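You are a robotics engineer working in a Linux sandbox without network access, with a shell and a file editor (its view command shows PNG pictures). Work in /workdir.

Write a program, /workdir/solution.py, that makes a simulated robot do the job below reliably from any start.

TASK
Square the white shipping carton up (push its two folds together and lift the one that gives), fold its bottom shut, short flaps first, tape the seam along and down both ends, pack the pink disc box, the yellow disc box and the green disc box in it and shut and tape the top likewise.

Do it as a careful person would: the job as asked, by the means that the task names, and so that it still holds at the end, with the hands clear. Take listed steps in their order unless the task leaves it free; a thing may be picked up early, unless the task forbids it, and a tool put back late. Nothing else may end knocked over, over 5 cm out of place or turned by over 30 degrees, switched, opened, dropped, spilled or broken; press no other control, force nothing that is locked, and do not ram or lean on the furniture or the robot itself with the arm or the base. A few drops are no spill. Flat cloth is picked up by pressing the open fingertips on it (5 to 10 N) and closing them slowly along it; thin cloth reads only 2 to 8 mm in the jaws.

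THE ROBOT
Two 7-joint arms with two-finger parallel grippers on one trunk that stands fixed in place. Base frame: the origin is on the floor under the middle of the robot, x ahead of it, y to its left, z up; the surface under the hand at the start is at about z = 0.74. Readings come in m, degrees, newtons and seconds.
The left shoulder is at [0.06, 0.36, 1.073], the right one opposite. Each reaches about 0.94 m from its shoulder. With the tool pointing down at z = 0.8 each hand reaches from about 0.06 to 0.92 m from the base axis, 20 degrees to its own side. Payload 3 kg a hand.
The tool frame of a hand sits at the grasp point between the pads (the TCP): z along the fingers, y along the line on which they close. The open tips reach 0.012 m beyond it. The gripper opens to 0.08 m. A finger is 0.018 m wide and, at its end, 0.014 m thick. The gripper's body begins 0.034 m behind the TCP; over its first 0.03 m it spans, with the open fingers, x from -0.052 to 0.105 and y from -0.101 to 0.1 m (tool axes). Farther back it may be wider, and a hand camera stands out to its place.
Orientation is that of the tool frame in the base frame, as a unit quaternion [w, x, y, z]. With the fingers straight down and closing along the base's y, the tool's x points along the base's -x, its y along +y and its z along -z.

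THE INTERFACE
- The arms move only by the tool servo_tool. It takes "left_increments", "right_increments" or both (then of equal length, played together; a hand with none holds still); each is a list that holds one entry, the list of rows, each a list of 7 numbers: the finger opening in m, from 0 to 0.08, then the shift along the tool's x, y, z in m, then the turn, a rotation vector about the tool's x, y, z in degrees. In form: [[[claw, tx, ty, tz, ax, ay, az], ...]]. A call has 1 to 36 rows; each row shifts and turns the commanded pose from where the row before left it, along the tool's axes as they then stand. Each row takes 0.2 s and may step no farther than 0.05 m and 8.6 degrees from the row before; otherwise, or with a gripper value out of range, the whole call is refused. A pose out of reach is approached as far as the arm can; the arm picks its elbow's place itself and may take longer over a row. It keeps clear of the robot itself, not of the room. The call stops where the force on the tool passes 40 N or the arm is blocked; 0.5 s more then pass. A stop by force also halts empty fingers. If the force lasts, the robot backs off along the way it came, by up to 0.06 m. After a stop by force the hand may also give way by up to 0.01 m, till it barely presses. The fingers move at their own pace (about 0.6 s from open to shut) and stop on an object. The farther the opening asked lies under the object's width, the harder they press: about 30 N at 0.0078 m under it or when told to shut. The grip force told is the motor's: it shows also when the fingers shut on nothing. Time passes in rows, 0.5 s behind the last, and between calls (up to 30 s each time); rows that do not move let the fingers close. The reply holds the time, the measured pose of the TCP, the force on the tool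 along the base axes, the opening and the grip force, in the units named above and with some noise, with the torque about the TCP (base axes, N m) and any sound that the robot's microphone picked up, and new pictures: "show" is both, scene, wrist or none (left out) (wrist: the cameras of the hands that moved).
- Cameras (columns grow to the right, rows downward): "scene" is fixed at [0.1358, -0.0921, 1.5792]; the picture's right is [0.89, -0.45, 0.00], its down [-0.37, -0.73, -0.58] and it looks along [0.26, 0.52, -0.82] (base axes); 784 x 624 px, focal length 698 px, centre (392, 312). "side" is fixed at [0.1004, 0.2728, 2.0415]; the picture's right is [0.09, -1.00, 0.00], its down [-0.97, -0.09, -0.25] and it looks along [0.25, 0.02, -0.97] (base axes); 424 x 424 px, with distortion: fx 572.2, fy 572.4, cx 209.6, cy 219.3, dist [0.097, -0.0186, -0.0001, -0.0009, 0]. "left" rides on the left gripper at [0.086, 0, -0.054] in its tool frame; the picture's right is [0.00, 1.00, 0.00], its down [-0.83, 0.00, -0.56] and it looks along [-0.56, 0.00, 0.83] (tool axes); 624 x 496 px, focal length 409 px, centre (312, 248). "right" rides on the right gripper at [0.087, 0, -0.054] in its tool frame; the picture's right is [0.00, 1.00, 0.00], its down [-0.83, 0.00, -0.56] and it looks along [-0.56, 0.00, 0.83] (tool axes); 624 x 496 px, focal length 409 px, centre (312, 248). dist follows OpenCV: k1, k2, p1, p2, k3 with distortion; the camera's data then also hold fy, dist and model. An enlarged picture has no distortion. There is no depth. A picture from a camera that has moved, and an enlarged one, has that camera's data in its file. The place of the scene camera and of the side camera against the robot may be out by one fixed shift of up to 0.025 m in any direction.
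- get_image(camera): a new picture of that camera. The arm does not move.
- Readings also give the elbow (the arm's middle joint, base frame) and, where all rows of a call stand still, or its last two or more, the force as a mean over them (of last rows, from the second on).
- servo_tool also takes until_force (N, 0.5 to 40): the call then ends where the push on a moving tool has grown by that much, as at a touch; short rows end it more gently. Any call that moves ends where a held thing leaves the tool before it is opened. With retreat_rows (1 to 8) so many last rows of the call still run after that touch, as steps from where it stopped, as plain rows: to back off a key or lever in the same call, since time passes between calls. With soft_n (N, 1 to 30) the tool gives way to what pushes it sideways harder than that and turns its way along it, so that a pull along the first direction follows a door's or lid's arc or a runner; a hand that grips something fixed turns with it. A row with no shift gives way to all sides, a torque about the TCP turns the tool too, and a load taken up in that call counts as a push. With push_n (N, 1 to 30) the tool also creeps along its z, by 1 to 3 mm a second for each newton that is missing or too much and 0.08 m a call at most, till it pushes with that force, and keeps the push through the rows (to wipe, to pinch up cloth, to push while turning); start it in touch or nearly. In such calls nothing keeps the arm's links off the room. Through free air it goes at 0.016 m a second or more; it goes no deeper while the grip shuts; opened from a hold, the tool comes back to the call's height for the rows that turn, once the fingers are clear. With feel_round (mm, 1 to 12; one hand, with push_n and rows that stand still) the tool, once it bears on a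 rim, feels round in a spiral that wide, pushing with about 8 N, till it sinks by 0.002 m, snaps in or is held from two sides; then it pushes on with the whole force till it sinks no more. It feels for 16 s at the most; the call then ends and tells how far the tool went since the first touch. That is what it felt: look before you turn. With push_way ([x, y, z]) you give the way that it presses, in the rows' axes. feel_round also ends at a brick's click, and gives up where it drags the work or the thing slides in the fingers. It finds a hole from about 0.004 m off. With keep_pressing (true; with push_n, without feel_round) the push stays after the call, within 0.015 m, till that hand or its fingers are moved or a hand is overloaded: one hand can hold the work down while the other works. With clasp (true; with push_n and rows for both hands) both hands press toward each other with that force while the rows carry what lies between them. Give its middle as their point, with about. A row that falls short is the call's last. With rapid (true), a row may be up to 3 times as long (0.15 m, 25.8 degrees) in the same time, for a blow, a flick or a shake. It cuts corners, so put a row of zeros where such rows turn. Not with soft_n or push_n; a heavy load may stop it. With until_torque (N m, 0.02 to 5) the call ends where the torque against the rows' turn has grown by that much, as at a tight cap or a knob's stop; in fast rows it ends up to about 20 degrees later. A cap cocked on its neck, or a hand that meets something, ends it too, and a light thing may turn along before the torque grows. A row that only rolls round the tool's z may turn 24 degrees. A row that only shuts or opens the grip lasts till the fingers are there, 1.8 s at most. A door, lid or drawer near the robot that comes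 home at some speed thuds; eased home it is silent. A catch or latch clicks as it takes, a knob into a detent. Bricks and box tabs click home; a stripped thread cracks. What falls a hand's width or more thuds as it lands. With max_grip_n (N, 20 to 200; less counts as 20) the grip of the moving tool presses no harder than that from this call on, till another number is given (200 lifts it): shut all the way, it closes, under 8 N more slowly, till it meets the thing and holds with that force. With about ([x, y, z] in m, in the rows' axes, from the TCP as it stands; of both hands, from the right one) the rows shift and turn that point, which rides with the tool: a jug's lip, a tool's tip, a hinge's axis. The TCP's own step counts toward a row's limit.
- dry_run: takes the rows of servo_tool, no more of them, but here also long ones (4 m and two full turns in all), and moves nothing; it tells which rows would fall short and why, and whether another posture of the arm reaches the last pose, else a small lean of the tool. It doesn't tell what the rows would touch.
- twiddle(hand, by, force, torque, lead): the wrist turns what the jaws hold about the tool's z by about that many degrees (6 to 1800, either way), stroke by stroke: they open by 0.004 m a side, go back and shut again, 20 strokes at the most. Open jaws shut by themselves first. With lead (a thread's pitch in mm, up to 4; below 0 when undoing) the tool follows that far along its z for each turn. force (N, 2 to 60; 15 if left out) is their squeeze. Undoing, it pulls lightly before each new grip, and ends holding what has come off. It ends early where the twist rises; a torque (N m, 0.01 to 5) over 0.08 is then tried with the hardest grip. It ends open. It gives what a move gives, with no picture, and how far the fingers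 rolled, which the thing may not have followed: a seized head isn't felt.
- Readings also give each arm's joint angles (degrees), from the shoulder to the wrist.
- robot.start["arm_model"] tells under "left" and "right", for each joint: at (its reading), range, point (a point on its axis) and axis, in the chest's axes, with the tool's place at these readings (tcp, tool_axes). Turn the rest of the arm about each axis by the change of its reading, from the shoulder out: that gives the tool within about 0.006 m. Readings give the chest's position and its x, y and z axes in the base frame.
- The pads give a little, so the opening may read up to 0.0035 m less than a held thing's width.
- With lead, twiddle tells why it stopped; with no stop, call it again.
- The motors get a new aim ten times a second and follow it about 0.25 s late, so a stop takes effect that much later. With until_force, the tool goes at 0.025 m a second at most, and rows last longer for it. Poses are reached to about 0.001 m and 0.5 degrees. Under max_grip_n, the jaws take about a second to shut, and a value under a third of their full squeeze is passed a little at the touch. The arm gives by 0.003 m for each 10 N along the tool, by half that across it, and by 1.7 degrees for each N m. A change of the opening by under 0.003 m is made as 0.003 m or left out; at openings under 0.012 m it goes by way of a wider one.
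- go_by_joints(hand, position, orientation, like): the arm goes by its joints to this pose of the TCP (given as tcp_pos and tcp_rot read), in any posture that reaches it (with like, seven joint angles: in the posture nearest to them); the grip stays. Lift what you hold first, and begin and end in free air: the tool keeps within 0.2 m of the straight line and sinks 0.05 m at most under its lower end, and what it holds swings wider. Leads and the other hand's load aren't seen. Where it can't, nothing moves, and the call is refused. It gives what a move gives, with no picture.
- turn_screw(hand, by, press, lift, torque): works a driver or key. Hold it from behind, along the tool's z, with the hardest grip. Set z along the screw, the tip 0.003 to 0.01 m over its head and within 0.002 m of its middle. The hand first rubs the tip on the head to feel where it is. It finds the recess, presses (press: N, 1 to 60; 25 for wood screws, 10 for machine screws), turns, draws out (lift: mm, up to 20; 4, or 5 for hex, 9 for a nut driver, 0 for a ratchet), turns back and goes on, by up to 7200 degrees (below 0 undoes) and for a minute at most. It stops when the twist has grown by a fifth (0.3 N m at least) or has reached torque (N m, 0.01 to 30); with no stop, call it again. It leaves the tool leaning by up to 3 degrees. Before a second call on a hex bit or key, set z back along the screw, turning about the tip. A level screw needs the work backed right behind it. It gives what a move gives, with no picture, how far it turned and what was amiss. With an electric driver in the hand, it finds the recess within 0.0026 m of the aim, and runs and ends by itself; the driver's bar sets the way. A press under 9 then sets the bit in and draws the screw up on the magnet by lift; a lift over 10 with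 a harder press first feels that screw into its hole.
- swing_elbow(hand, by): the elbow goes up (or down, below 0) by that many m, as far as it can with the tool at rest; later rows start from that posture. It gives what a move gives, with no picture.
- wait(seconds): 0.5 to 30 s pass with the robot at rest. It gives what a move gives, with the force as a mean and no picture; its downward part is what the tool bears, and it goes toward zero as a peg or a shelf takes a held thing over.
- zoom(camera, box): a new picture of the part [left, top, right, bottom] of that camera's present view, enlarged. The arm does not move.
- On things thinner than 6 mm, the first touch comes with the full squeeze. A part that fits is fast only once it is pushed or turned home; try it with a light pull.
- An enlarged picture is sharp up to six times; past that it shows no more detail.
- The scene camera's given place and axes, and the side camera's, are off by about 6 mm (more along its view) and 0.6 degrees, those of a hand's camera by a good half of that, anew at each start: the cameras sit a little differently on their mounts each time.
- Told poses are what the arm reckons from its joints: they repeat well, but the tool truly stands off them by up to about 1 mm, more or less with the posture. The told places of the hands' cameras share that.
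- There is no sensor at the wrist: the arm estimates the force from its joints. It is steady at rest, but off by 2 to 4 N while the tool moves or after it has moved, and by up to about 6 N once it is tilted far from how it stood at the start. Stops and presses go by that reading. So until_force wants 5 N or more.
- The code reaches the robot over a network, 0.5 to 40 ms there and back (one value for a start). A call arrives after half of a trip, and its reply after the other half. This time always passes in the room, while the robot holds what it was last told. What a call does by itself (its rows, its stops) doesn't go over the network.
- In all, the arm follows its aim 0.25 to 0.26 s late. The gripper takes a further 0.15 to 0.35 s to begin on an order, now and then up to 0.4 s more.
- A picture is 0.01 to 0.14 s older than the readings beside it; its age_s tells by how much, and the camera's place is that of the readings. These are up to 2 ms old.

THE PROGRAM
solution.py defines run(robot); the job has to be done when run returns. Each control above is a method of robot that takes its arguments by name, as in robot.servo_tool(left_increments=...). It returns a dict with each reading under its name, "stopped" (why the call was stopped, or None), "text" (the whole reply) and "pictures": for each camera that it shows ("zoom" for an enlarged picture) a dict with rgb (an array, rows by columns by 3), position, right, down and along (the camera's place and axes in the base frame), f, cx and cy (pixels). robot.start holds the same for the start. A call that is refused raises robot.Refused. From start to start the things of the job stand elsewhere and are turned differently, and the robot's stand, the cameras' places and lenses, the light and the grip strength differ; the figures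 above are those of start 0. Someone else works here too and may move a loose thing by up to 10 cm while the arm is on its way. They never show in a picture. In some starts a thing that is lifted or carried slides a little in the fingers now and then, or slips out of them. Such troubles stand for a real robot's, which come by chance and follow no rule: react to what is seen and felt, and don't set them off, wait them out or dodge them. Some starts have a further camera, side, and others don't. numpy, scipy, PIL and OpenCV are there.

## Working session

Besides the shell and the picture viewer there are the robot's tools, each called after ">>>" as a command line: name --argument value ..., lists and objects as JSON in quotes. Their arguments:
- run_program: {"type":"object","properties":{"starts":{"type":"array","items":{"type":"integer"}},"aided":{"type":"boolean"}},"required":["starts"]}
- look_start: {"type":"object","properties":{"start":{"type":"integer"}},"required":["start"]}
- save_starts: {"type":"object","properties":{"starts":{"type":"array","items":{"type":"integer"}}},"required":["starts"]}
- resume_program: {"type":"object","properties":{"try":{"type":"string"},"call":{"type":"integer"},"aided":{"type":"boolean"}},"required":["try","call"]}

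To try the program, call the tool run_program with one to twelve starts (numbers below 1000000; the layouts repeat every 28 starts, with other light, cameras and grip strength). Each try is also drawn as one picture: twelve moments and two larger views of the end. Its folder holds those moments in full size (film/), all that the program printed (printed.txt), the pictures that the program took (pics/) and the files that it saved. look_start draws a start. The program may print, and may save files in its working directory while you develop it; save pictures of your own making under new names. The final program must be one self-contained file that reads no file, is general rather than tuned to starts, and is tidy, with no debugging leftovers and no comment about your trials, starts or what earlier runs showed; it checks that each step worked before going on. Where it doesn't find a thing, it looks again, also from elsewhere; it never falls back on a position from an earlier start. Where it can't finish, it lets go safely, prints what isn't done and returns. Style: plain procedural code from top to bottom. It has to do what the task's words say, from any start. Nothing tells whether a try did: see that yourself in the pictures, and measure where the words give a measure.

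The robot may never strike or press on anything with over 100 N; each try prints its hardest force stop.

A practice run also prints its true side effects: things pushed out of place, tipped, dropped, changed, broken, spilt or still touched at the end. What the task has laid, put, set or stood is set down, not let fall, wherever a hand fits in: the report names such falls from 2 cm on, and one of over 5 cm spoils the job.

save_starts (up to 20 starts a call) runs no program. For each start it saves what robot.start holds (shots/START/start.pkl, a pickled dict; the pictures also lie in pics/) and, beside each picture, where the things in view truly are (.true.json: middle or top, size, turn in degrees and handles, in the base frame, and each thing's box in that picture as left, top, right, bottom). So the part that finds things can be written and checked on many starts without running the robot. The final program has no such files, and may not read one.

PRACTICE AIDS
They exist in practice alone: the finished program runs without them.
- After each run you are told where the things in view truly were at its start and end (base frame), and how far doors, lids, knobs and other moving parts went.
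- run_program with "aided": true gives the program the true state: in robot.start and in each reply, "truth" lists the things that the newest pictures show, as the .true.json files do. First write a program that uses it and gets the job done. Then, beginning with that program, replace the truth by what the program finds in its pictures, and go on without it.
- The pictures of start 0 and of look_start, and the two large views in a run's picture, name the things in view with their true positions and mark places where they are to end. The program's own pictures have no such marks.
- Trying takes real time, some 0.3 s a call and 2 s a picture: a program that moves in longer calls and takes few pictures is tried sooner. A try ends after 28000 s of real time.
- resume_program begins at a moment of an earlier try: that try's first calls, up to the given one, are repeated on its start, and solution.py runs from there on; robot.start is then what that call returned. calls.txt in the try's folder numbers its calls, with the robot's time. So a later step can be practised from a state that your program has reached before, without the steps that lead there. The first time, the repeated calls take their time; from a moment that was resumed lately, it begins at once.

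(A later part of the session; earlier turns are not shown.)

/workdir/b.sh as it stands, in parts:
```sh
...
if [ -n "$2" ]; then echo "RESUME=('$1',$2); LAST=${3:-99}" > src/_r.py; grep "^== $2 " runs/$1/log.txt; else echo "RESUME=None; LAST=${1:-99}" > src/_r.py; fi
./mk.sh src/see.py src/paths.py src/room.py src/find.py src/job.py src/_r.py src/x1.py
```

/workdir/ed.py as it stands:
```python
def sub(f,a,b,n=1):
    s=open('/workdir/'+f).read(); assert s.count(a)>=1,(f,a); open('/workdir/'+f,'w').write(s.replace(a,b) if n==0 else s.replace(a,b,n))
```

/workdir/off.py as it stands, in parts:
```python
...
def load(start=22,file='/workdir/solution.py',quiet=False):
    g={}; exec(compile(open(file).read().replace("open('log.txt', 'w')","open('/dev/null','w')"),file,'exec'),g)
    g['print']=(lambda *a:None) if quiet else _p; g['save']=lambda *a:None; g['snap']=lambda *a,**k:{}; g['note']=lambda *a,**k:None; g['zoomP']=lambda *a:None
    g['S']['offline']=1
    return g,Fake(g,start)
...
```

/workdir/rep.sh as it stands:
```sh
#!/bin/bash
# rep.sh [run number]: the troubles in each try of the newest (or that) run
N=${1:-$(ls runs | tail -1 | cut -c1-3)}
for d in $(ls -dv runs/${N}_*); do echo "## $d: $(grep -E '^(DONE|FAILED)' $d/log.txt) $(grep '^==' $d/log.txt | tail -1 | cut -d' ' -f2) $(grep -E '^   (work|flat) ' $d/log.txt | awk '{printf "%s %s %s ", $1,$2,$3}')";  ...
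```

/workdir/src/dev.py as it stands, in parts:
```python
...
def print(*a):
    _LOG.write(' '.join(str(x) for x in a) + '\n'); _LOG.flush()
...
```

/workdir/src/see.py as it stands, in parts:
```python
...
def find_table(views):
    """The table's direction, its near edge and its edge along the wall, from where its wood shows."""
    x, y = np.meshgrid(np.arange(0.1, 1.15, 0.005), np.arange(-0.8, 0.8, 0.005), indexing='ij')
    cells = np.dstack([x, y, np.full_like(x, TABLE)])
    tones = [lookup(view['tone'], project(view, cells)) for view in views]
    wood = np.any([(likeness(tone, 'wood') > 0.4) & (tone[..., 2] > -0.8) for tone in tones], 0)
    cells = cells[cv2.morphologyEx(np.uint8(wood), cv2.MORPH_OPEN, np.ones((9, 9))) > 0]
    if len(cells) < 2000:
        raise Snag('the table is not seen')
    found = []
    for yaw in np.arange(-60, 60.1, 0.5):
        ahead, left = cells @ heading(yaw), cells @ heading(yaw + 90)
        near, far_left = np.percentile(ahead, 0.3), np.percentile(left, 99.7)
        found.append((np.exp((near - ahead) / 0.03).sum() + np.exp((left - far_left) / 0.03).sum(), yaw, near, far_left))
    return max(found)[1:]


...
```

>>> run_program --starts '[36,53,35,38,54]' --aided true

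```text
start 36: the program ran to its end; ended at 973 s after 432 calls; force stops 0; side effects: none; picture: runs/089_start36/film.png
truly, at the start (base frame, m): white shipping carton middle [0.673, -0.295, 0.741], turned -132.0 degrees; disc box middle [0.757, -0.081, 0.778], turned 158.0 degrees; white shipping carton inside top [0.64, -0.265, 0.813], turned -132.0 degrees; disc box middle [0.874, -0.2, 0.778], turned 93.0 degrees; disc box middle [0.912, -0.094, 0.778], turned -53.0 degrees; white shipping carton back bottom flap middle [0.516, -0.342, 0.75], turned to 0.0 degrees (shut 90.0, open 0.0); white shipping carton right bottom flap middle [0.499, -0.366, 0.744], turned to -0.0 degrees (shut 90.0, open 0.0); white shipping carton back wall middle [0.58, -0.399, 0.75], turned to 178.0 degrees (shut 90.0, open 0.0); white shipping carton right wall middle [0.559, -0.422, 0.744], turned to 2.0 degrees (shut 90.0, open 0.0); white shipping carton front bottom flap middle [0.61, -0.238, 0.741], turned to 0.0 degrees (shut 90.0, open 0.0); white shipping carton left bottom flap middle [0.633, -0.218, 0.747], turned to 0.0 degrees (shut 90.0, open 0.0); white shipping carton back top flap middle [0.643, -0.456, 0.75], turned to 0.0 degrees (shut 90.0, open 0.0); white shipping carton right top flap middle [0.62, -0.476, 0.744], turned to -0.0 degrees (shut 90.0, open 0.0); white shipping carton left wall middle [0.694, -0.273, 0.747], turned to 2.0 degrees (shut 90.0, open 0.0); white shipping carton front top flap middle [0.737, -0.353, 0.741], turned to 0.0 degrees (shut 90.0, open 0.0); white shipping carton left top flap middle [0.754, -0.328, 0.747], turned to 0.0 degrees (shut 90.0, open 0.0)
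truly, at the end (base frame, m): white shipping carton middle [0.644, -0.18, 0.791], turned -6.0 degrees; disc box middle [0.692, -0.226, 0.784], turned 174.0 degrees; white shipping carton inside top [0.637, -0.251, 0.747], turned -6.0 degrees; disc box middle [0.683, -0.282, 0.784], turned -6.0 degrees; disc box middle [0.912, -0.094, 0.778], turned -53.0 degrees; white shipping carton left top flap middle [0.54, -0.241, 0.873], turned to 1.3 degrees (shut 90.0, open 0.0); white shipping carton right top flap middle [0.74, -0.261, 0.873], turned to 1.0 degrees (shut 90.0, open 0.0); white shipping carton front top flap middle [0.647, -0.149, 0.86], turned to -58.8 degrees (shut 90.0, open 0.0); white shipping carton back top flap middle [0.633, -0.353, 0.859], turned to -59.6 degrees (shut 90.0, open 0.0); white shipping carton back wall middle [0.636, -0.323, 0.792], turned to 92.8 degrees (shut 90.0, open 0.0); white shipping carton left wall middle [0.539, -0.241, 0.791], turned to 87.2 degrees (shut 90.0, open 0.0); white shipping carton right wall middle [0.741, -0.261, 0.791], turned to 87.2 degrees (shut 90.0, open 0.0); white shipping carton left bottom flap middle [0.574, -0.243, 0.745], turned to 89.7 degrees (shut 90.0, open 0.0); white shipping carton front bottom flap middle [0.64, -0.215, 0.742], turned to 90.1 degrees (shut 90.0, open 0.0); white shipping carton back bottom flap middle [0.64, -0.287, 0.742], turned to 89.9 degrees (shut 90.0, open 0.0); white shipping carton right bottom flap middle [0.706, -0.259, 0.745], turned to 89.7 degrees (shut 90.0, open 0.0)
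truly, parts that move: white shipping carton back bottom flap turns from 90 (shut) to 0 (open) degrees: 0 at the start, -1.9 to 90.4 on the way, 89.9 at the end; white shipping carton right bottom flap turns from 90 (shut) to 0 (open) degrees: -0 at the start, -0 to 106.4 on the way, 89.7 at the end; white shipping carton back wall turns from 90 (shut) to 0 (open) degrees: 178 at the start, 48.7 to 178 on the way, 92.8 at the end; white shipping carton right wall turns from 90 (shut) to 0 (open) degrees: 2 at the start, 2 to 131.3 on the way, 87.2 at the end; white shipping carton front bottom flap turns from 90 (shut) to 0 (open) degrees: 0 at the start, -1.5 to 90.3 on the way, 90.1 at the end; white shipping carton left bottom flap turns from 90 (shut) to 0 (open) degrees: 0 at the start, 0 to 109.7 on the way, 89.7 at the end; white shipping carton back top flap turns from 90 (shut) to 0 (open) degrees: 0 at the start, -108.7 to 2.9 on the way, -59.6 at the end; white shipping carton right top flap turns from 90 (shut) to 0 (open) degrees: -0 at the start, -0 to 1.3 on the way, 1 at the end

start 53: the program ran to its end; ended at 37 s after 25 calls; force stops 0; side effects: none; picture: runs/089_start53/film.png
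truly, at the start (base frame, m): white shipping carton middle [0.755, -0.305, 0.741], turned -120.0 degrees; disc box middle [0.811, -0.024, 0.778], turned 73.0 degrees; white shipping carton inside top [0.717, -0.283, 0.813], turned -120.0 degrees; disc box middle [0.766, -0.11, 0.778], turned 147.0 degrees; disc box middle [0.906, -0.153, 0.778], turned -31.0 degrees; white shipping carton back bottom flap middle [0.611, -0.383, 0.75], turned to 0.0 degrees (shut 90.0, open 0.0); white shipping carton right bottom flap middle [0.599, -0.411, 0.744], turned to -0.0 degrees (shut 90.0, open 0.0); white shipping carton front bottom flap middle [0.681, -0.262, 0.741], turned to 0.0 degrees (shut 90.0, open 0.0); red tape gun middle [0.435, -0.573, 0.769], turned -38.0 degrees; white shipping carton left bottom flap middle [0.699, -0.238, 0.747], turned to 0.0 degrees (shut 90.0, open 0.0); white shipping carton back wall middle [0.685, -0.426, 0.75], turned to 178.0 degrees (shut 90.0, open 0.0); white shipping carton right wall middle [0.67, -0.452, 0.744], turned to 2.0 degrees (shut 90.0, open 0.0)
truly, at the end (base frame, m): white shipping carton middle [0.755, -0.305, 0.741], turned -120.0 degrees; disc box middle [0.811, -0.024, 0.778], turned 73.0 degrees; white shipping carton inside top [0.717, -0.283, 0.813], turned -120.0 degrees; disc box middle [0.766, -0.11, 0.778], turned 147.0 degrees; disc box middle [0.906, -0.153, 0.778], turned -31.0 degrees
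truly, parts that move: white shipping carton back bottom flap turns from 90 (shut) to 0 (open) degrees: 0 at the start, 0 to 0 on the way, 0 at the end; white shipping carton right bottom flap turns from 90 (shut) to 0 (open) degrees: -0 at the start, -0 to -0 on the way, -0 at the end; white shipping carton front bottom flap turns from 90 (shut) to 0 (open) degrees: 0 at the start, 0 to 0 on the way, 0 at the end; white shipping carton left bottom flap turns from 90 (shut) to 0 (open) degrees: 0 at the start, 0 to 0 on the way, 0 at the end; white shipping carton back wall turns from 90 (shut) to 0 (open) degrees: 178 at the start, 178 to 178 on the way, 178 at the end; white shipping carton right wall turns from 90 (shut) to 0 (open) degrees: 2 at the start, 2 to 2 on the way, 2 at the end

start 35: the program ran to its end; ended at 1100 s after 452 calls; force stops 0; side effects: none; picture: runs/089_start35/film.png
truly, at the start (base frame, m): white shipping carton middle [0.517, 0.202, 0.741], turned -111.0 degrees; disc box middle [0.455, 0.417, 0.778], turned -142.0 degrees; white shipping carton inside top [0.475, 0.218, 0.813], turned -111.0 degrees; disc box middle [0.604, 0.479, 0.778], turned 47.0 degrees; disc box middle [0.446, 0.505, 0.778], turned 14.0 degrees; white shipping carton back top flap middle [0.546, 0.041, 0.75], turned to 0.0 degrees (shut 90.0, open 0.0); white shipping carton right top flap middle [0.532, 0.014, 0.744], turned to -0.0 degrees (shut 90.0, open 0.0); white shipping carton back wall middle [0.466, 0.072, 0.75], turned to 178.0 degrees (shut 90.0, open 0.0); white shipping carton right wall middle [0.455, 0.043, 0.744], turned to 2.0 degrees (shut 90.0, open 0.0); white shipping carton front top flap middle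 [0.596, 0.171, 0.741], turned to 0.0 degrees (shut 90.0, open 0.0); red tape gun middle [0.605, -0.166, 0.769], turned -4.0 degrees; white shipping carton left top flap middle [0.604, 0.201, 0.747], turned to 0.0 degrees (shut 90.0, open 0.0); white shipping carton left wall middle [0.527, 0.23, 0.747], turned to 2.0 degrees (shut 90.0, open 0.0); white shipping carton back bottom flap middle [0.386, 0.102, 0.75], turned to 0.0 degrees (shut 90.0, open 0.0); white shipping carton right bottom flap middle [0.379, 0.073, 0.744], turned to -0.0 degrees (shut 90.0, open 0.0); leaflet middle [0.778, 0.26, 0.873], turned -84.0 degrees
truly, at the end (base frame, m): white shipping carton middle [0.508, 0.162, 0.791], turned 1.0 degrees; disc box middle [0.554, 0.119, 0.784], turned 1.0 degrees; white shipping carton inside top [0.509, 0.09, 0.747], turned 1.0 degrees; disc box middle [0.556, 0.064, 0.784], turned 0.0 degrees; disc box middle [0.464, 0.117, 0.784], turned 1.0 degrees; white shipping carton back top flap middle [0.51, 0.054, 0.841], turned to 90.1 degrees (shut 90.0, open 0.0); white shipping carton left top flap middle [0.444, 0.089, 0.838], turned to 90.0 degrees (shut 90.0, open 0.0); white shipping carton front top flap middle [0.509, 0.126, 0.841], turned to 90.3 degrees (shut 90.0, open 0.0); white shipping carton back wall middle [0.511, 0.019, 0.791], turned to 90.3 degrees (shut 90.0, open 0.0); white shipping carton right top flap middle [0.576, 0.091, 0.838], turned to 90.0 degrees (shut 90.0, open 0.0); white shipping carton left wall middle [0.408, 0.089, 0.791], turned to 89.7 degrees (shut 90.0, open 0.0)
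truly, parts that move: white shipping carton back top flap turns from 90 (shut) to 0 (open) degrees: 0 at the start, -106 to 90.3 on the way, 90.1 at the end; white shipping carton right top flap turns from 90 (shut) to 0 (open) degrees: -0 at the start, -0 to 101.8 on the way, 90 at the end; white shipping carton back wall turns from 90 (shut) to 0 (open) degrees: 178 at the start, 49 to 178 on the way, 90.3 at the end; white shipping carton right wall turns from 90 (shut) to 0 (open) degrees: 2 at the start, 2 to 131 on the way, 89.7 at the end; white shipping carton front top flap turns from 90 (shut) to 0 (open) degrees: 0 at the start, -106.5 to 90.3 on the way, 90.3 at the end; white shipping carton left top flap turns from 90 (shut) to 0 (open) degrees: 0 at the start, 0 to 101 on the way, 90 at the end; white shipping carton left wall turns from 90 (shut) to 0 (open) degrees: 2 at the start, 2 to 131 on the way, 89.7 at the end; white shipping carton back bottom flap turns from 90 (shut) to 0 (open) degrees: 0 at the start, -1.8 to 90.3 on the way, 90 at the end

start 38: the program ran to its end; ended at 745 s after 326 calls; force stops 0; side effects: none; picture: runs/089_start38/film.png
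truly, at the start (base frame, m): white shipping carton middle [0.728, 0.163, 0.741], turned -108.0 degrees; disc box middle [0.528, 0.45, 0.778], turned -24.0 degrees; white shipping carton inside top [0.686, 0.177, 0.813], turned -108.0 degrees; disc box middle [0.52, 0.248, 0.778], turned -56.0 degrees; disc box middle [0.635, 0.448, 0.778], turned -62.0 degrees; white shipping carton back bottom flap middle [0.605, 0.056, 0.75], turned to 0.0 degrees (shut 90.0, open 0.0); white shipping carton right bottom flap middle [0.599, 0.026, 0.744], turned to -0.0 degrees (shut 90.0, open 0.0); red tape gun middle [0.616, -0.161, 0.769], turned 17.0 degrees; white shipping carton right wall middle [0.677, 0.001, 0.744], turned to 2.0 degrees (shut 90.0, open 0.0); white shipping carton back wall middle [0.686, 0.03, 0.75], turned to 178.0 degrees (shut 90.0, open 0.0); white shipping carton front bottom flap middle [0.647, 0.189, 0.741], turned to 0.0 degrees (shut 90.0, open 0.0); white shipping carton right top flap middle [0.755, -0.023, 0.744], turned to -0.0 degrees (shut 90.0, open 0.0); white shipping carton left bottom flap middle [0.659, 0.217, 0.747], turned to 0.0 degrees (shut 90.0, open 0.0); white shipping carton back top flap middle [0.768, 0.004, 0.75], turned to 0.0 degrees (shut 90.0, open 0.0)
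truly, at the end (base frame, m): white shipping carton middle [0.59, 0.173, 0.791], turned 0.0 degrees; disc box middle [0.601, 0.265, 0.778], turned -15.0 degrees; white shipping carton inside top [0.59, 0.101, 0.747], turned 0.0 degrees; disc box middle [0.479, 0.367, 0.778], turned -70.0 degrees; disc box middle [0.635, 0.448, 0.778], turned -62.0 degrees; white shipping carton left top flap middle [0.489, 0.101, 0.873], turned to 0.4 degrees (shut 90.0, open 0.0); white shipping carton right top flap middle [0.691, 0.101, 0.873], turned to 0.9 degrees (shut 90.0, open 0.0); white shipping carton back top flap middle [0.59, -0.001, 0.859], turned to -59.7 degrees (shut 90.0, open 0.0); white shipping carton front top flap middle [0.59, 0.203, 0.86], turned to -59.0 degrees (shut 90.0, open 0.0); white shipping carton back wall middle [0.59, 0.03, 0.791], turned to 90.2 degrees (shut 90.0, open 0.0); white shipping carton left wall middle [0.489, 0.101, 0.791], turned to 89.8 degrees (shut 90.0, open 0.0); white shipping carton right wall middle [0.692, 0.101, 0.791], turned to 89.8 degrees (shut 90.0, open 0.0); white shipping carton left bottom flap middle [0.524, 0.101, 0.745], turned to 89.8 degrees (shut 90.0, open 0.0); white shipping carton back bottom flap middle [0.59, 0.065, 0.742], turned to 90.0 degrees (shut 90.0, open 0.0); white shipping carton front bottom flap middle [0.59, 0.137, 0.742], turned to 90.2 degrees (shut 90.0, open 0.0); white shipping carton right bottom flap middle [0.656, 0.101, 0.745], turned to 89.8 degrees (shut 90.0, open 0.0)
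truly, parts that move: white shipping carton back bottom flap turns from 90 (shut) to 0 (open) degrees: 0 at the start, -1.6 to 90.4 on the way, 90 at the end; white shipping carton right bottom flap turns from 90 (shut) to 0 (open) degrees: -0 at the start, -0 to 111.2 on the way, 89.8 at the end; white shipping carton right wall turns from 90 (shut) to 0 (open) degrees: 2 at the start, 2 to 130.5 on the way, 89.8 at the end; white shipping carton back wall turns from 90 (shut) to 0 (open) degrees: 178 at the start, 49.5 to 178 on the way, 90.2 at the end; white shipping carton front bottom flap turns from 90 (shut) to 0 (open) degrees: 0 at the start, -1.5 to 90.3 on the way, 90.2 at the end; white shipping carton right top flap turns from 90 (shut) to 0 (open) degrees: -0 at the start, -0 to 1.1 on the way, 0.9 at the end; white shipping carton left bottom flap turns from 90 (shut) to 0 (open) degrees: 0 at the start, 0 to 107.1 on the way, 89.8 at the end; white shipping carton back top flap turns from 90 (shut) to 0 (open) degrees: 0 at the start, -109 to 2.6 on the way, -59.7 at the end

start 54: the program ran to its end; ended at 1144 s after 508 calls; force stops 0; side effects: none; picture: runs/089_start54/film.png
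truly, at the start (base frame, m): white shipping carton middle [0.605, 0.222, 0.741], turned -86.0 degrees; disc box middle [0.444, 0.431, 0.778], turned -98.0 degrees; white shipping carton inside top [0.56, 0.219, 0.813], turned -86.0 degrees; disc box middle [0.57, 0.458, 0.778], turned 123.0 degrees; disc box middle [0.72, 0.446, 0.778], turned -85.0 degrees; white shipping carton back bottom flap middle [0.529, 0.076, 0.75], turned to 0.0 degrees (shut 90.0, open 0.0); white shipping carton right bottom flap middle [0.535, 0.046, 0.744], turned to -0.0 degrees (shut 90.0, open 0.0); white shipping carton back wall middle [0.614, 0.082, 0.75], turned to 178.0 degrees (shut 90.0, open 0.0); white shipping carton right wall middle [0.617, 0.052, 0.744], turned to 2.0 degrees (shut 90.0, open 0.0); red tape gun middle [0.572, -0.144, 0.769], turned -10.0 degrees; white shipping carton back top flap middle [0.7, 0.088, 0.75], turned to 0.0 degrees (shut 90.0, open 0.0); white shipping carton right top flap middle [0.698, 0.058, 0.744], turned to -0.0 degrees (shut 90.0, open 0.0); white shipping carton front bottom flap middle [0.519, 0.216, 0.741], turned to 0.0 degrees (shut 90.0, open 0.0); white shipping carton left bottom flap middle [0.521, 0.246, 0.747], turned to 0.0 degrees (shut 90.0, open 0.0); white shipping carton left wall middle [0.602, 0.252, 0.747], turned to 2.0 degrees (shut 90.0, open 0.0); white shipping carton front top flap middle [0.69, 0.228, 0.741], turned to 0.0 degrees (shut 90.0, open 0.0)
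truly, at the end (base frame, m): white shipping carton middle [0.515, 0.157, 0.791], turned 3.0 degrees; disc box middle [0.561, 0.115, 0.784], turned 4.0 degrees; white shipping carton inside top [0.518, 0.085, 0.747], turned 3.0 degrees; disc box middle [0.57, 0.061, 0.784], turned -177.0 degrees; disc box middle [0.471, 0.108, 0.784], turned 3.0 degrees; white shipping carton left top flap middle [0.453, 0.082, 0.838], turned to 89.9 degrees (shut 90.0, open 0.0); white shipping carton back top flap middle [0.521, 0.049, 0.841], turned to 90.1 degrees (shut 90.0, open 0.0); white shipping carton front top flap middle [0.516, 0.121, 0.841], turned to 90.3 degrees (shut 90.0, open 0.0); white shipping carton back wall middle [0.523, 0.014, 0.791], turned to 90.2 degrees (shut 90.0, open 0.0); white shipping carton right top flap middle [0.585, 0.089, 0.838], turned to 89.9 degrees (shut 90.0, open 0.0); white shipping carton left wall middle [0.417, 0.08, 0.791], turned to 89.8 degrees (shut 90.0, open 0.0)
truly, parts that move: white shipping carton back bottom flap turns from 90 (shut) to 0 (open) degrees: 0 at the start, -1.7 to 90.4 on the way, 90 at the end; white shipping carton right bottom flap turns from 90 (shut) to 0 (open) degrees: -0 at the start, -0 to 108.4 on the way, 89.7 at the end; white shipping carton back wall turns from 90 (shut) to 0 (open) degrees: 178 at the start, 48.8 to 178 on the way, 90.2 at the end; white shipping carton right wall turns from 90 (shut) to 0 (open) degrees: 2 at the start, 2 to 131.2 on the way, 89.8 at the end; white shipping carton back top flap turns from 90 (shut) to 0 (open) degrees: 0 at the start, -108.4 to 90.3 on the way, 90.1 at the end; white shipping carton right top flap turns from 90 (shut) to 0 (open) degrees: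 -0 at the start, -0 to 101.8 on the way, 89.9 at the end; white shipping carton front bottom flap turns from 90 (shut) to 0 (open) degrees: 0 at the start, -1.5 to 90.3 on the way, 90 at the end; white shipping carton left bottom flap turns from 90 (shut) to 0 (open) degrees: 0 at the start, 0 to 106.5 on the way, 89.7 at the end
```

```bash
cd /workdir && ./rep.sh 089 200 10; cut -c1-230 v/sim_b.txt | sed 's/\[[0-9]*\]SNAG elbow [-0-9,]* //g'
```

```text
## runs/089_start35: DONE t=1100 17 work 508,96,0 0.3+0.4 flat 523,123,5 1.0+1.0 
     !! t=610.8 heard: thud
     !! t=610.8 stopped in row 5 (left hand): the held thing left the tool
SNAG pack the pink box: a move was stopped: stopped in row 5 (left hand): the held thing left the tool
[snag] t=610.8 | L p=482,357,1094 e=0,0,0 F=0,1,-2 g=0.0 q=12,-23,-10,139,-4,64,-106 | R p=312,-184,1282 e=1,1,0 F=0,0,2 q=-3,-54,18,131,22,93,-43
SNAG not done pack the pink box
   shift green 446,505,14 446,465,14 askew 30
## runs/089_start36: FAILED pack the green box 13 work 641,-255,-6 8.3+1.9 flat 575,-329,-25 1.8+2.1 
     !! t=514.8 right hand : row 1 (row 1: the arm is stretched; short by 0.01 m and 0.0 degrees)
     ?? t=517.9 right drift from -21,66,30,25,36,134,37 to -24,-22,27,119,13,78,-50 not -1,84,-7,-66,27,157,-26
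     !! t=553.5 right hand : row 4 (row 4: joint 1 at its end (1 is at the shoulder); short by 0.031
   shift pink 757,-81,158 757,-61,143 askew -52
SNAG pack the pink box: a move was stopped: stopped in row 5 (right hand): the force on the tool changed by as much as was asked
[snag] t=614.7 | L p=378,17,1276 e=1,0,-1 F=2,-1,0 q=21,-26,20,117,11,74,-7 | R p=745,-75,822 e=0,0,0 F=0,2,1 q=36,59,-10,66,-22,64,-65
SNAG not done pack the pink box
   shift pink 757,-81,-22 757,-61,-37 askew -52
     !! t=663.1 right hand : row 3 (row 3: the arm is stretched; short by 0.01 m and 0.0 degrees)
     ?? t=666.2 right drift from 35,81,-13,24,-13,91,-58 to 41,39,-13,63,-18,93,-60 not 33,79,-14,-10,-16,124,-70
## runs/089_start38: FAILED pack the pink box 11 work 586,100,0 0.7+0.2 flat 614,163,-20 2.4+1.2 
   shift yellow 519,247,125 479,367,110 askew 0
   shift pink 528,449,156 568,389,156 askew -15
     !! t=669.5 heard: thud
     !! t=669.5 stopped in row 5 (left hand): the held thing left the tool
SNAG pack the pink box: a move was stopped: stopped in row 5 (left hand): the held thing left the tool
[snag] t=669.5 | L p=602,220,1094 e=0,0,0 F=-1,0,0 g=0.0 q=7,1,8,114,0,65,4 | R p=390,-180,1282 e=0,0,0 F=1,1,-2 q=20,-38,4,125,8,83,-32
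SNAG not done pack the pink box
SNAG pack the pink box: the left arm has no posture for the next move.
[snag] t=689.8 | L p=450,391,1098 e=-1,0,0 F=0,-1,-1 q=-1,-25,-3,139,-2,72,-3 | R p=390,-181,1282 e=0,0,0 F=1,-1,0 q=20,-38,4,125,8,83,-32
[snag] t=708.0 | L p=483,264,1097 e=0,0,-1 F=0,-2,0 q=10,-17,2,132,2,71,11 | R p=390,-181,1282 e=0,0,0 F=1,1,-1 q=19,-38,4,125,8,83,-32
## runs/089_start53: FAILED look the table over 0 
     ?? t=1.0 wall gap -742 q=19,14,5,96,-1,70,24 p=641,107,1095
SNAG look the table over: the right arm has no posture for the next move.
[snag] t=1.0 | L p=641,107,1095 e=0,0,0 F=0,1,0 q=19,14,5,96,-1,70,24 | R p=432,-292,1095 e=0,0,0 F=-1,0,0 q=6,-32,4,146,2,66,8
     ?? t=6.4 wall gap -744 q=19,14,5,93,-1,74,24 p=641,107,1125
     ?? t=8.8 wall gap -744 q=19,14,5,93,-1,74,24 p=641,107,1125
[snag] t=9.6 | L p=641,107,1125 e=0,0,0 F=1,0,0 q=19,14,5,93,-1,74,24 | R p=432,-292,1125 e=0,0,0 F=-1,1,-1 q=6,-32,4,142,2,70,8
     ?? t=15.4 wall gap -744 q=19,13,5,89,-1,78,24 p=640,107,1155
     ?? t=17.9 wall gap -744 q=19,13,5,89,-1,78,24 p=641,107,1155
[snag] t=18.6 | L p=641,107,1155 e=0,0,0 F=1,0,0 q=19,13,5,89,-1,78,24 | R p=431,-292,1155 e=0,0,0 F=-2,2,-1 q=5,-33,4,138,2,75,8
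     ?? t=24.6 wall gap -743 q=19,14,5,84,-1,83,24 p=641,106,1186
## runs/089_start54: DONE t=1144 17 work 519,97,0 0.1+0.2 flat 579,169,-15 1.2+0.9 
     !! t=434.6 heard: thud
     !! t=434.6 stopped in row 16 (right hand): the held thing left the tool
SNAG tape the bottom: a move was stopped: stopped in row 16 (right hand): the held thing left the tool
[snag] t=434.6 | L p=543,157,982 e=0,1,0 F=0,3,-2 q=40,0,-25,136,60,45,-115 | R p=542,-154,1046 e=0,0,0 F=1,0,-2 g=0.0 q=-42,8,64,116,3,71,34
SNAG put the tape gun back: the tape gun is not where it was.
[snag] t=475.7 | L p=321,378,1281 e=-1,0,-1 F=0,1,-1 q=4,-55,-8,134,2,95,-56 | R p=592,-252,882 e=0,0,0 F=0,0,-2 q=-22,24,37,120,-28,53,-21
SNAG put the tape gun back: a move was stopped: stopped in row 8 (right hand): the force on the tool changed by as much as was asked
[snag] t=494.4 | L p=322,379,1283 e=0,0,1 F=-1,1,0 q=4,-55,-8,133,2,95,-56 | R p=546,-282,780 e=0,0,0 F=0,0,-2 q=-21,31,29,128,-35,40,-5
[snag] t=514.4 | L p=322,378,1282 e=0,0,0 F=0,2,-1 q=5,-55,-8,133,2,95,-55 | R p=545,-284,774 e=0,0,0 F=1,1,1 q=-22,32,30,128,-36,39,-4
     !! t=779.6 stopped in row 5 (left hand): the held thing left the tool
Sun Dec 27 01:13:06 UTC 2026
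 0 ok 189s | W 429,210,0 1.3+7.6 F 435,195,15 4.2+3.4 R24 R45 | 4:rrank=3.5
 1 ok 132s | W 542,134,0 0.4+0.2 F 623,165,-9 0.8+1.0 green 548,405,112 R24 R25 | 
 2 ok 68s | W 559,86,0 0.6+0.1 F 562,122,-20 2.1+1.0 pink 604,334,118 R24 R25 | 
 3 ok 75s | W 494,51,0 0.6+0.7 F 445,91,5 1.2+1.1 R24 R25 pink 402,461,150 | 
 4 ok 55s | W 546,126,0 0.2+0.2 F 585,195,-15 1.1+1.3 R33 R25 | 
 5 ok 61s | W 512,109,0 0.0+0.4 F 445,98,5 1.2+1.2 R24 R25 green 529,583,-122 | 
 6 ok 43s | W 511,118,6 0.1+0.6 F 483,160,15 1.5+1.0 R24 R25 | 
 7 ok 59s | W 505,93,0 0.2+0.4 F 475,105,10 0.5+0.9 R24 R25 green 446,505,14 | 
 9 ok 70s | W 515,129,0 0.2+0.4 F 530,180,-25 2.5+1.0 pink 486,357,166 R43 R25 yellow 608,516,-154 | 
10 ok 91s | W 588,102,0 0.8+0.4 F 555,135,-25 2.3+1.4 yellow 520,247,-56 R24 R25 pink 528,449,-24 | 
11 ok 78s | W 541,114,0 0.3+0.2 F 664,223,0 2.7+1.1 green 679,365,43 R24 R25 yellow 470,312,47 | 3:wall=2
12 ok 74s | W 546,102,0 0.2+0.1 F 519,136,10 1.3+0.9 R24 R25 pink 534,450,178 | 
13 ok 83s | W 530,84,0 0.4+0.1 F 500,90,0 1.0+1.0 R24 R25 yellow 510,474,35 | 
14 ok 66s | W 562,111,0 0.4+0.2 F 599,211,-15 1.6+1.1 R24 R25 yellow 597,514,-165 | 
15 ok 60s | W 545,100,0 0.4+0.1 F 470,91,5 0.9+0.9 R24 R25 | 
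16 ok 63s | W 537,99,0 0.3+0.1 F 525,60,0 0.1+0.9 R24 R25 pink 677,457,-19 | 11:wall=3
17 ok 77s | W 509,90,0 0.1+0.4 F 526,132,-30 1.8+1.1 R33 R25 pink 474,536,153 yellow 683,506,26 | 11:wall=3 11:llim7=-2
18 ok 36s | W 515,88,0 0.1+0.3 F 477,84,1 -0.9+1.1 R24 R25 | 6:rlim2=-13
19 ok 50s | W 532,141,0 0.1+0.3 F 558,207,-20 1.2+1.2 R33 R25 | 
20 ok 72s | W 502,106,0 0.2+0.5 F 565,220,-25 3.5+1.6 yellow 600,391,64 R33 R25 pink 623,484,180 | 
```

```bash
cd /workdir && ls runs/089_start53 runs/089_start53/pics | head -30; cat mont.py; python3 - <<'EOF'
import cv2,numpy as np,glob
fs=sorted(glob.glob('runs/089_start53/pics/000_*.png')); print(fs)
ims=[cv2.imread(f) for f in fs if 'side' not in f]
cv2.imwrite('v/a.png',np.hstack([cv2.resize(i,(500,400)) for i in ims]))
EOF
```

```text
runs/089_start53:
calls.txt
film
film.png
g01.pkl
g02.pkl
g03.pkl
g04.pkl
log.txt
pics
printed.txt
s01_snag.pkl
s01_snag.png
s02_snag.pkl
s02_snag.png
s03_snag.pkl
s03_snag.png
s04_snag.pkl
s04_snag.png
solution.py
state00.pkl

runs/089_start53/pics:
000_left.json
000_left.png
000_right.json
000_right.png
000_scene.json
000_scene.png
000_side.json
import sys, cv2, numpy as np
def mont(paths, out, cols=4, w=480, labels=None):
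    ims=[]
    for i,p in enumerate(paths):
        im=cv2.imread(p) if isinstance(p,str) else p
        if im is None: im=np.zeros((100,100,3),np.uint8)
        h=int(im.shape[0]*w/im.shape[1])
        im=cv2.resize(im,(w,h),interpolation=cv2.INTER_AREA)
        lab=labels[i] if labels else (p.split('/')[-1] if isinstance(p,str) else str(i))
        cv2.putText(im,lab,(4,16),cv2.FONT_HERSHEY_SIMPLEX,0.5,(0,255,255),1,cv2.LINE_AA)
        ims.append(im)
    H=max(i.shape[0] for i in ims)
    ims=[np.pad(i,((0,H-i.shape[0]),(0,0),(0,0))) for i in ims]
    while len(ims)%cols: ims.append(np.zeros_like(ims[0]))
    cv2.imwrite(out,np.vstack([np.hstack(ims[r:r+cols]) for r in range(0,len(ims),cols)]))
if __name__=='__main__':
    mont(sys.argv[4:],sys.argv[1],int(sys.argv[2]),int(sys.argv[3]))
['runs/089_start53/pics/000_left.png', 'runs/089_start53/pics/000_right.png', 'runs/089_start53/pics/000_scene.png', 'runs/089_start53/pics/000_side.png']
```

View /workdir/v/a.png

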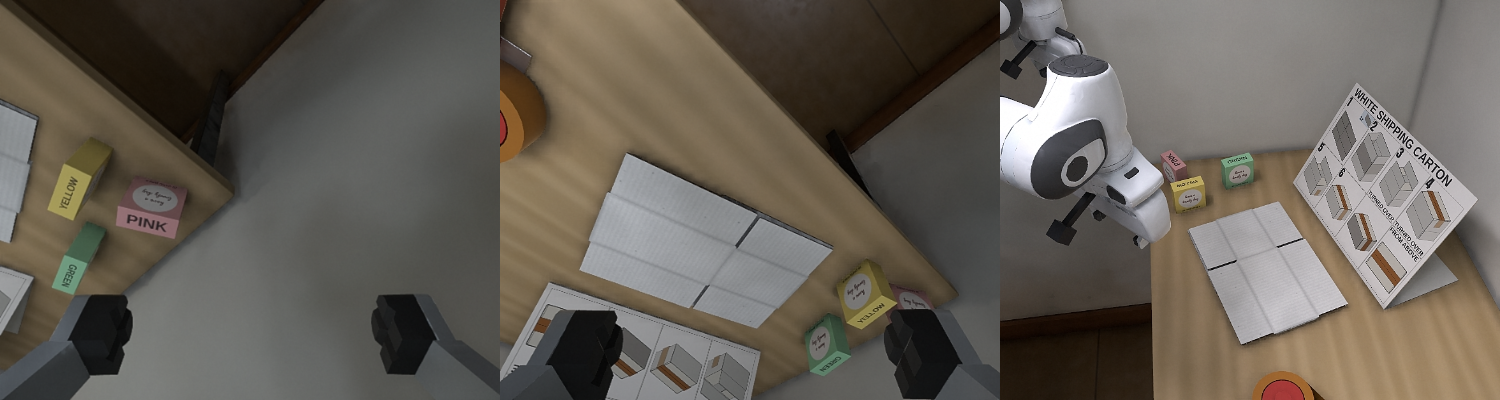

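```bash
cd /workdir && python3 - <<'EOF'
from ed import sub
sub('src/see.py',"""        found.append((np.exp((near - ahead) / 0.03).sum() + np.exp((left - far_left) / 0.03).sum(), yaw, near, far_left))
""","""        snug = np.exp((near - ahead) / 0.03).sum() + np.exp((left - far_left) / 0.03).sum()
        found.append((snug * (near > 0 and far_left > 0.3), yaw, near, far_left))
""")
EOF
sed -n '/^== 11/,$p' runs/089_start36/log.txt | cut -c1-190 | grep -v "truth\|inside" | head -70
```

```text
== 11 pack the pink box t=591 call=223 g=21 cpu=84
  see pink 757,-81,158 q0.68 err 0,0,0
  again pink 756,-80,158 q0.75 err -1,1,0
   shift pink 757,-81,158 757,-61,143 askew -52
  again pink 756,-80,158 q0.77 err -1,1,0
SNAG Trouble while trying to pack the pink box: a move was stopped: stopped in row 5 (right hand): the force on the tool changed by as much as was asked; the commanded pose now lies on the r
   <snag> ftf=-59 rw=87 fbf=90 rbf=90 bbf=90 lbf=90 btf=-60 | C 644,-179,791 yaw -6 tilt 90
[snag] t=614.7 | L p=378,17,1276 e=1,0,-1 F=2,-1,0 q=21,-26,20,117,11,74,-7 | R p=745,-75,822 e=0,0,0 F=0,2,1 q=36,59,-10,66,-22,64,-65
  see stancart 640,-249,-6,-3,2,0,-58,-59 q0.76 err 0,2,0
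SNAG not done pack the pink box
  see pink 757,-81,-22 q0.67 err 1,1,0
  again pink 755,-81,-23 q0.76 err -1,1,-1
   shift pink 757,-81,-22 757,-61,-37 askew -52
  again pink 756,-81,-23 q0.73 err 0,1,-1
     !! t=663.1 right hand out of reach, approached as far as the arm can: row 3 (row 3: the arm is stretched; short by 0.01 m and 0.0 degrees)
     ?? t=666.2 right drift from 35,81,-13,24,-13,91,-58 to 41,39,-13,63,-18,93,-60 not 33,79,-14,-10,-16,124,-70
  see pink 752,-86,94 q0.75 err 0,1,0
  again pink 751,-85,94 q0.64 err -1,2,0
   shift pink 752,-86,94 752,-66,94 askew 0
  again pink 752,-86,94 q0.56 err 0,1,0
     !! t=698.6 right hand out of reach, approached as far as the arm can: row 5 (row 5: the arm is stretched; short by 0.01 m and 0.0 degrees)
     ?? t=701.5 right drift from 34,78,-8,26,-18,90,-60 to 38,40,-8,59,-22,95,-63 not 34,76,-3,-6,-27,122,-74
  see pink 754,-66,95 q0.78 err 0,1,1
  again pink 754,-68,94 q0.87 err 0,-1,0
  again pink 753,-67,95 q0.85 err -1,0,1
  again stancart 640,-249,-6,-2,2,1,-59,-58 q0.77 err 0,1,0
[in] t=733.5 | R p=679,-224,817 e=0,1,0 F=1,1,3 g=30.8
  see stancart 640,-248,-6,-3,2,1,-58,-59 q0.72 err 0,2,0
== 12 pack the yellow box t=745 call=305 g=38 cpu=111
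  see yell 874,-199,94 q0.77 err 0,1,1
   reach right rank 7.4 J 3,42,19,56,-28,80,-103 -> -14,58,23,75,-36,38,-146 
  again yell 872,-198,93 q0.75 err -2,2,0
   shift yellow 874,-199,94 834,-319,139 askew 30
     !! t=784.8 right hand out of reach, approached as far as the arm can: row 1 (row 1: the arm is stretched; short by 0.004 m and 0.0 degrees)
  again yell 874,-199,93 q0.66 err 0,1,0
     !! t=786.5 right hand out of reach, approached as far as the arm can: row 1 (row 1: the arm is stretched; short by 0.006 m and 0.0 degrees)
     !! t=787.2 right hand out of reach, approached as far as the arm can: row 1 (row 1: the arm is stretched; short by 0.004 m and 0.0 degrees)
     ?? t=796.3 right drift from 14,81,-2,26,-12,68,-105 to 1,54,2,78,-10,33,-159 not 4,112,4,-26,-7,79,-166
  see yell 829,-322,-13 q0.68 err 1,2,0
  again yell 825,-322,-13 q0.82 err -3,2,0
  again yell 826,-322,-13 q0.71 err -2,2,0
  again stancart 640,-249,-5,-2,0,1,-59,-58 q0.73 err 0,2,1
[in] t=846.2 | R p=673,-280,818 e=0,0,0 F=0,0,2 g=30.8
  see stancart 640,-249,-6,-3,2,0,-58,-59 q0.68 err 0,3,0
== 13 pack the green box t=856 call=350 g=46 cpu=138
  see gree 832,85,0 q0.00 err -80,179,-37
  see gree 912,-93,127 q0.78 err 0,1,0
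SNAG Trouble while trying to pack the green box: the right arm has no posture for the next move.
   <snag> ftf=-59 rw=87 btf=-60 rbf=90 fbf=90 bbf=90 lbf=90 | C 644,-180,791 yaw -6 tilt 90
[snag] t=867.6 | L p=474,45,1282 e=0,0,0 F=2,1,2 q=10,-14,22,104,11,79,-30 | R p=761,-163,1095 e=1,0,0 F=0,2,1 q=20,42,-10,53,10,92,32
  see stancart 640,-249,-6,-3,2,0,-58,-59 q0.69 err 0,3,0
SNAG not done pack the green box
  see gree 832,85,0 q0.00 err -80,179,-37
  see gree 912,-93,127 q0.78 err 0,1,0
SNAG Trouble while trying to pack the green box: the right arm has no posture for the next move.
   <snag> ftf=-59 rw=87 btf=-60 rbf=90 fbf=90 bbf=90 lbf=90 | C 644,-180,791 yaw -6 tilt 90
[snag] t=894.3 | L p=474,46,1283 e=0,1,1 F=2,0,0 q=9,-14,23,104,11,79,-30 | R p=760,-163,1095 e=0,1,0 F=2,0,1 q=20,40,-9,55,8,90,32
  see stancart 640,-249,-6,-3,2,1,-58,-59 q0.69 err 0,3,0
SNAG not done pack the green box
  see gree 832,85,0 q0.00 err -80,179,-37
  see gree 912,-93,127 q0.77 err 0,1,0
SNAG Trouble while trying to pack the green box: the right arm has no posture for the next move.
   <snag> ftf=-59 rw=87 btf=-60 rbf=90 fbf=90 bbf=90 lbf=90 | C 644,-180,791 yaw -6 tilt 90
[snag] t=923.3 | L p=474,46,1282 e=0,1,0 F=0,2,1 q=8,-14,23,104,11,79,-31 | R p=760,-161,1094 e=0,2,-1 F=0,1,3 q=19,41,-7,54,8,90,33
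  see stancart 640,-249,-6,-3,2,0,-57,-59 q0.69 err 0,3,0
SNAG not done pack the green box
  see gree 832,85,0 q0.00 err -80,179,-37
  see gree 912,-93,127 q0.76 err 0,1,0
SNAG Trouble while trying to pack the green box: the right arm has no posture for the next move.
   <snag> ftf=-59 rw=87 btf=-60 rbf=90 fbf=90 bbf=90 lbf=90 | C 644,-180,791 yaw -6 tilt 90
```

```bash
cd /workdir && sed -n '/^== 6/,/^== 8/p' runs/089_start54/log.txt | cut -c1-200 | grep -v "inside" | head -50; cat gv.py | head -30; ls runs/089_start54 | tr '\n' ' '
```

```text
== 6 tape the bottom t=294 call=95 g=11 cpu=44
  see tapegun 570,-143,349 q0.90 
   reach right rank 1.9 s -40,-8,53,118,11,78,20 -> -45,3,67,120,4,69,32 
   reach left rank 1.9 J 16,-16,17,131,5,64,36 -> 43,9,-27,136,70,44,-125 
  again stanslee 519,99,5,-1,87,82,51,54 q0.67 err -1,-2,0
  again tapegun 569,-143,349 q0.89 err -3,1,-1
   gun: tcp in gun axes [-33.4 -17.4  32. ] tilt 0 yaw off -0.1 grip 41.4 told [-28.  -18.5  52. ]
     !! t=419.1 heard: snap
    119,40:3 119,40:3 118,40:2 116,40:6 114,40:7 113,40:8R 113,25:7R 113,8:6R 94,16:0 94,14:2 94,12:5R 78,11:7R 55,11:7R 30,11:6R 0,10:5R 30,10:10RR 60,10:10R 94,11:5RR 121,2:3 119,8:2 119,8:2 118,8:2
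     !! t=434.6 heard: thud
     !! t=434.6 stopped in row 16 (right hand): the held thing left the tool; the commanded pose is now the measured one
SNAG Trouble while trying to tape the bottom: a move was stopped: stopped in row 16 (right hand): the held thing left the tool; the commanded pose is now the measured one.
   <snag> fbf=90 lbf=90 bbf=90 rbf=90 rw=90 ftf=2 | C 515,173,860 yaw -174 tilt 90
[snag] t=434.6 | L p=543,157,982 e=0,1,0 F=0,3,-2 q=40,0,-25,136,60,45,-115 | R p=542,-154,1046 e=0,0,0 F=1,0,-2 g=0.0 q=-42,8,64,116,3,71,34
  see stanslee 520,101,6,0,87,80,68,71 q0.48 err -2,0,0
     truth  fbf=90 rbf=90 bbf=90 rw=90 lbf=90 | C 515,173,860 yaw -174 tilt 90
     tape [1.0, 1.0]
     tape [0.8, 1.0]
     tape [1.0]
== 7 put the tape gun back t=455 call=167 g=17 cpu=49
  see tapegun 565,-244,44 q0.52 
  again tapegun 562,-244,39 q0.84 err -2,4,0
  see tapegun 570,-248,54 q0.62 
  again tapegun 562,-242,39 q0.82 err -2,6,0
  see tapegun 570,-249,54 q0.65 
  again tapegun 570,-245,51 q0.37 err 6,3,12
SNAG Trouble while trying to put the tape gun back: the tape gun is not where it was.
   <snag> bbf=90 lbf=90 lw=90 rbf=90 | C 515,173,860 yaw -174 tilt 90
[snag] t=475.7 | L p=321,378,1281 e=-1,0,-1 F=0,1,-1 q=4,-55,-8,134,2,95,-56 | R p=592,-252,882 e=0,0,0 F=0,0,-2 q=-22,24,37,120,-28,53,-21
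  see tapegun 561,-244,39 q0.62 err -3,4,0
  again tapegun 562,-244,39 q0.88 err -2,4,0
  again tapegun 563,-242,41 q0.59 err -1,6,2
SNAG Trouble while trying to put the tape gun back: a move was stopped: stopped in row 8 (right hand): the force on the tool changed by as much as was asked; the commanded pose now lies on the row's l
   <snag> bbf=90 rw=90 rbf=90 | C 515,173,860 yaw -174 tilt 90
[snag] t=494.4 | L p=322,379,1283 e=0,0,1 F=-1,1,0 q=4,-55,-8,133,2,95,-56 | R p=546,-282,780 e=0,0,0 F=0,0,-2 q=-21,31,29,128,-35,40,-5
  see tapegun 561,-245,40 q0.63 err -2,4,1
  again tapegun 561,-244,40 q0.87 err -2,5,1
  again tapegun 561,-245,41 q0.56 err -2,4,2
SNAG Trouble while trying to put the tape gun back: a move was stopped: stopped in row 8 (right hand): the force on the tool changed by as much as was asked; the commanded pose now lies on the row's l
   <snag> bbf=90 rw=90 rbf=90 | C 515,173,860 yaw -174 tilt 90
[snag] t=514.4 | L p=322,378,1282 e=0,0,0 F=0,2,-1 q=5,-55,-8,133,2,95,-55 | R p=545,-284,774 e=0,0,0 F=1,1,1 q=-22,32,30,128,-36,39,-4
  see tapegun 561,-245,40 q0.63 err -3,4,1
  again tapegun 562,-245,40 q0.89 err -2,4,1
  again tapegun 562,-245,41 q0.60 err -2,4,2
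   gun: tcp in gun axes [-30.7 -17.5  30.7] tilt 5 yaw off 0.2 grip 37.0 told [-28.  -18.5  52. ]
[down] t=557.0 | R p=538,-156,780 e=1,-1,1 F=0,3,-5 g=21.9
== 8 lay the carton down t=560 call=243 g=34 cpu=55
"""gv.py folder n [n...]: draws the noted poses into the looks of a run -> v/a.png"""
import sys,os; os.environ['OMP_NUM_THREADS']='1'
from vis import *
for f in ('paths','room'): exec(open('src/%s.py'%f).read())
def getg(folder,n):
    pics,T,K=pickle.load(open('runs/%s/g%02d.pkl'%(folder,n),'rb')); S.update(K)
    return [dict(prepare(c,p),rgb=p['rgb']) for c,p in pics.items() if c in HANDS],T
if __name__=='__main__':
    out=[]
    for n in sys.argv[2:]:
        V,T=getg(sys.argv[1],int(n.rstrip('-')))
        out+=draw(V,[] if n.endswith('-') else [(SHAPES[k],p) for k,p in S['at'].items() if k in SHAPES])
    if len(out)%2: out.append(out[0]*0)
    cv2.imwrite('v/a.png',np.vstack([np.hstack(out[i:i+2])[100:] for i in range(0,len(out),2)]))
calls.txt film film.png g01.pkl g02.pkl g03.pkl g04.pkl g05.pkl g06.pkl g07.pkl g08.pkl g09.pkl g10.pkl g11.pkl g12.pkl g13.pkl g14.pkl g15.pkl g16.pkl g17.pkl g18.pkl g19.pkl g20.pkl g21.pkl g22.pkl g23.pkl g24.pkl g25.pkl g26.pkl g27.pkl g28.pkl g29.pkl g30.pkl g31.pkl g32.pkl g33.pkl g34.pkl g35.pkl g36.pkl g37.pkl g38.pkl g39.pkl g40.pkl g41.pkl g42.pkl g43.pkl g44.pkl g45.pkl g46.pkl g47.pkl g48.pkl g49.pkl g50.pkl g51.pkl g52.pkl g53.pkl g54.pkl g55.pkl g56.pkl g57.pkl g58.pkl g59.pkl g60.pkl g61.pkl g62.pkl g63.pkl g64.pkl g65.pkl g66.pkl g67.pkl g68.pkl g69.pkl log.txt pics printed.txt s01_snag.pkl s01_snag.png s02_snag.pkl s02_snag.png s03_snag.pkl s03_snag.png s04_snag.pkl s04_snag.png s05_snag.pkl s05_snag.png solution.py state00.pkl state01.pkl state02.pkl state03.pkl state04.pkl state05.pkl state06.pkl state07.pkl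 state08.pkl state09.pkl state10.pkl state11.pkl state12.pkl state13.pkl state14.pkl state15.pkl state16.pkl state17.pkl 
```

```bash
cd /workdir && python3 gv.py 089_start54 18 19 24 25 && python3 - <<'EOF'
import cv2; i=cv2.imread('v/a.png'); print(i.shape)
EOF
python3 - <<'EOF'
import pickle
for n in (18,24,25):
    p,T,K=pickle.load(open('/workdir/runs/089_start54/g%02d.pkl'%n,'rb')); print(list(p),T.get('red tape gun'))
EOF
```

```text
(1188, 1248, 3)
['right'] {'name': 'red tape gun', 'centre': [0.564, -0.248, 0.779], 'size': [0.307, 0.125, 0.058], 'yaw': 39.0, 'tilt': 12, 'foot_top_z': [0.725, 0.833], 'handles': [[0.502, -0.319, 0.79]]}
['right'] {'name': 'red tape gun', 'centre': [0.564, -0.248, 0.779], 'size': [0.307, 0.125, 0.058], 'yaw': 39.0, 'tilt': 12, 'foot_top_z': [0.725, 0.833], 'handles': [[0.502, -0.319, 0.79]]}
['right'] {'name': 'red tape gun', 'centre': [0.564, -0.248, 0.779], 'size': [0.307, 0.125, 0.058], 'yaw': 39.0, 'tilt': 12, 'foot_top_z': [0.725, 0.833], 'handles': [[0.502, -0.319, 0.79]]}
```

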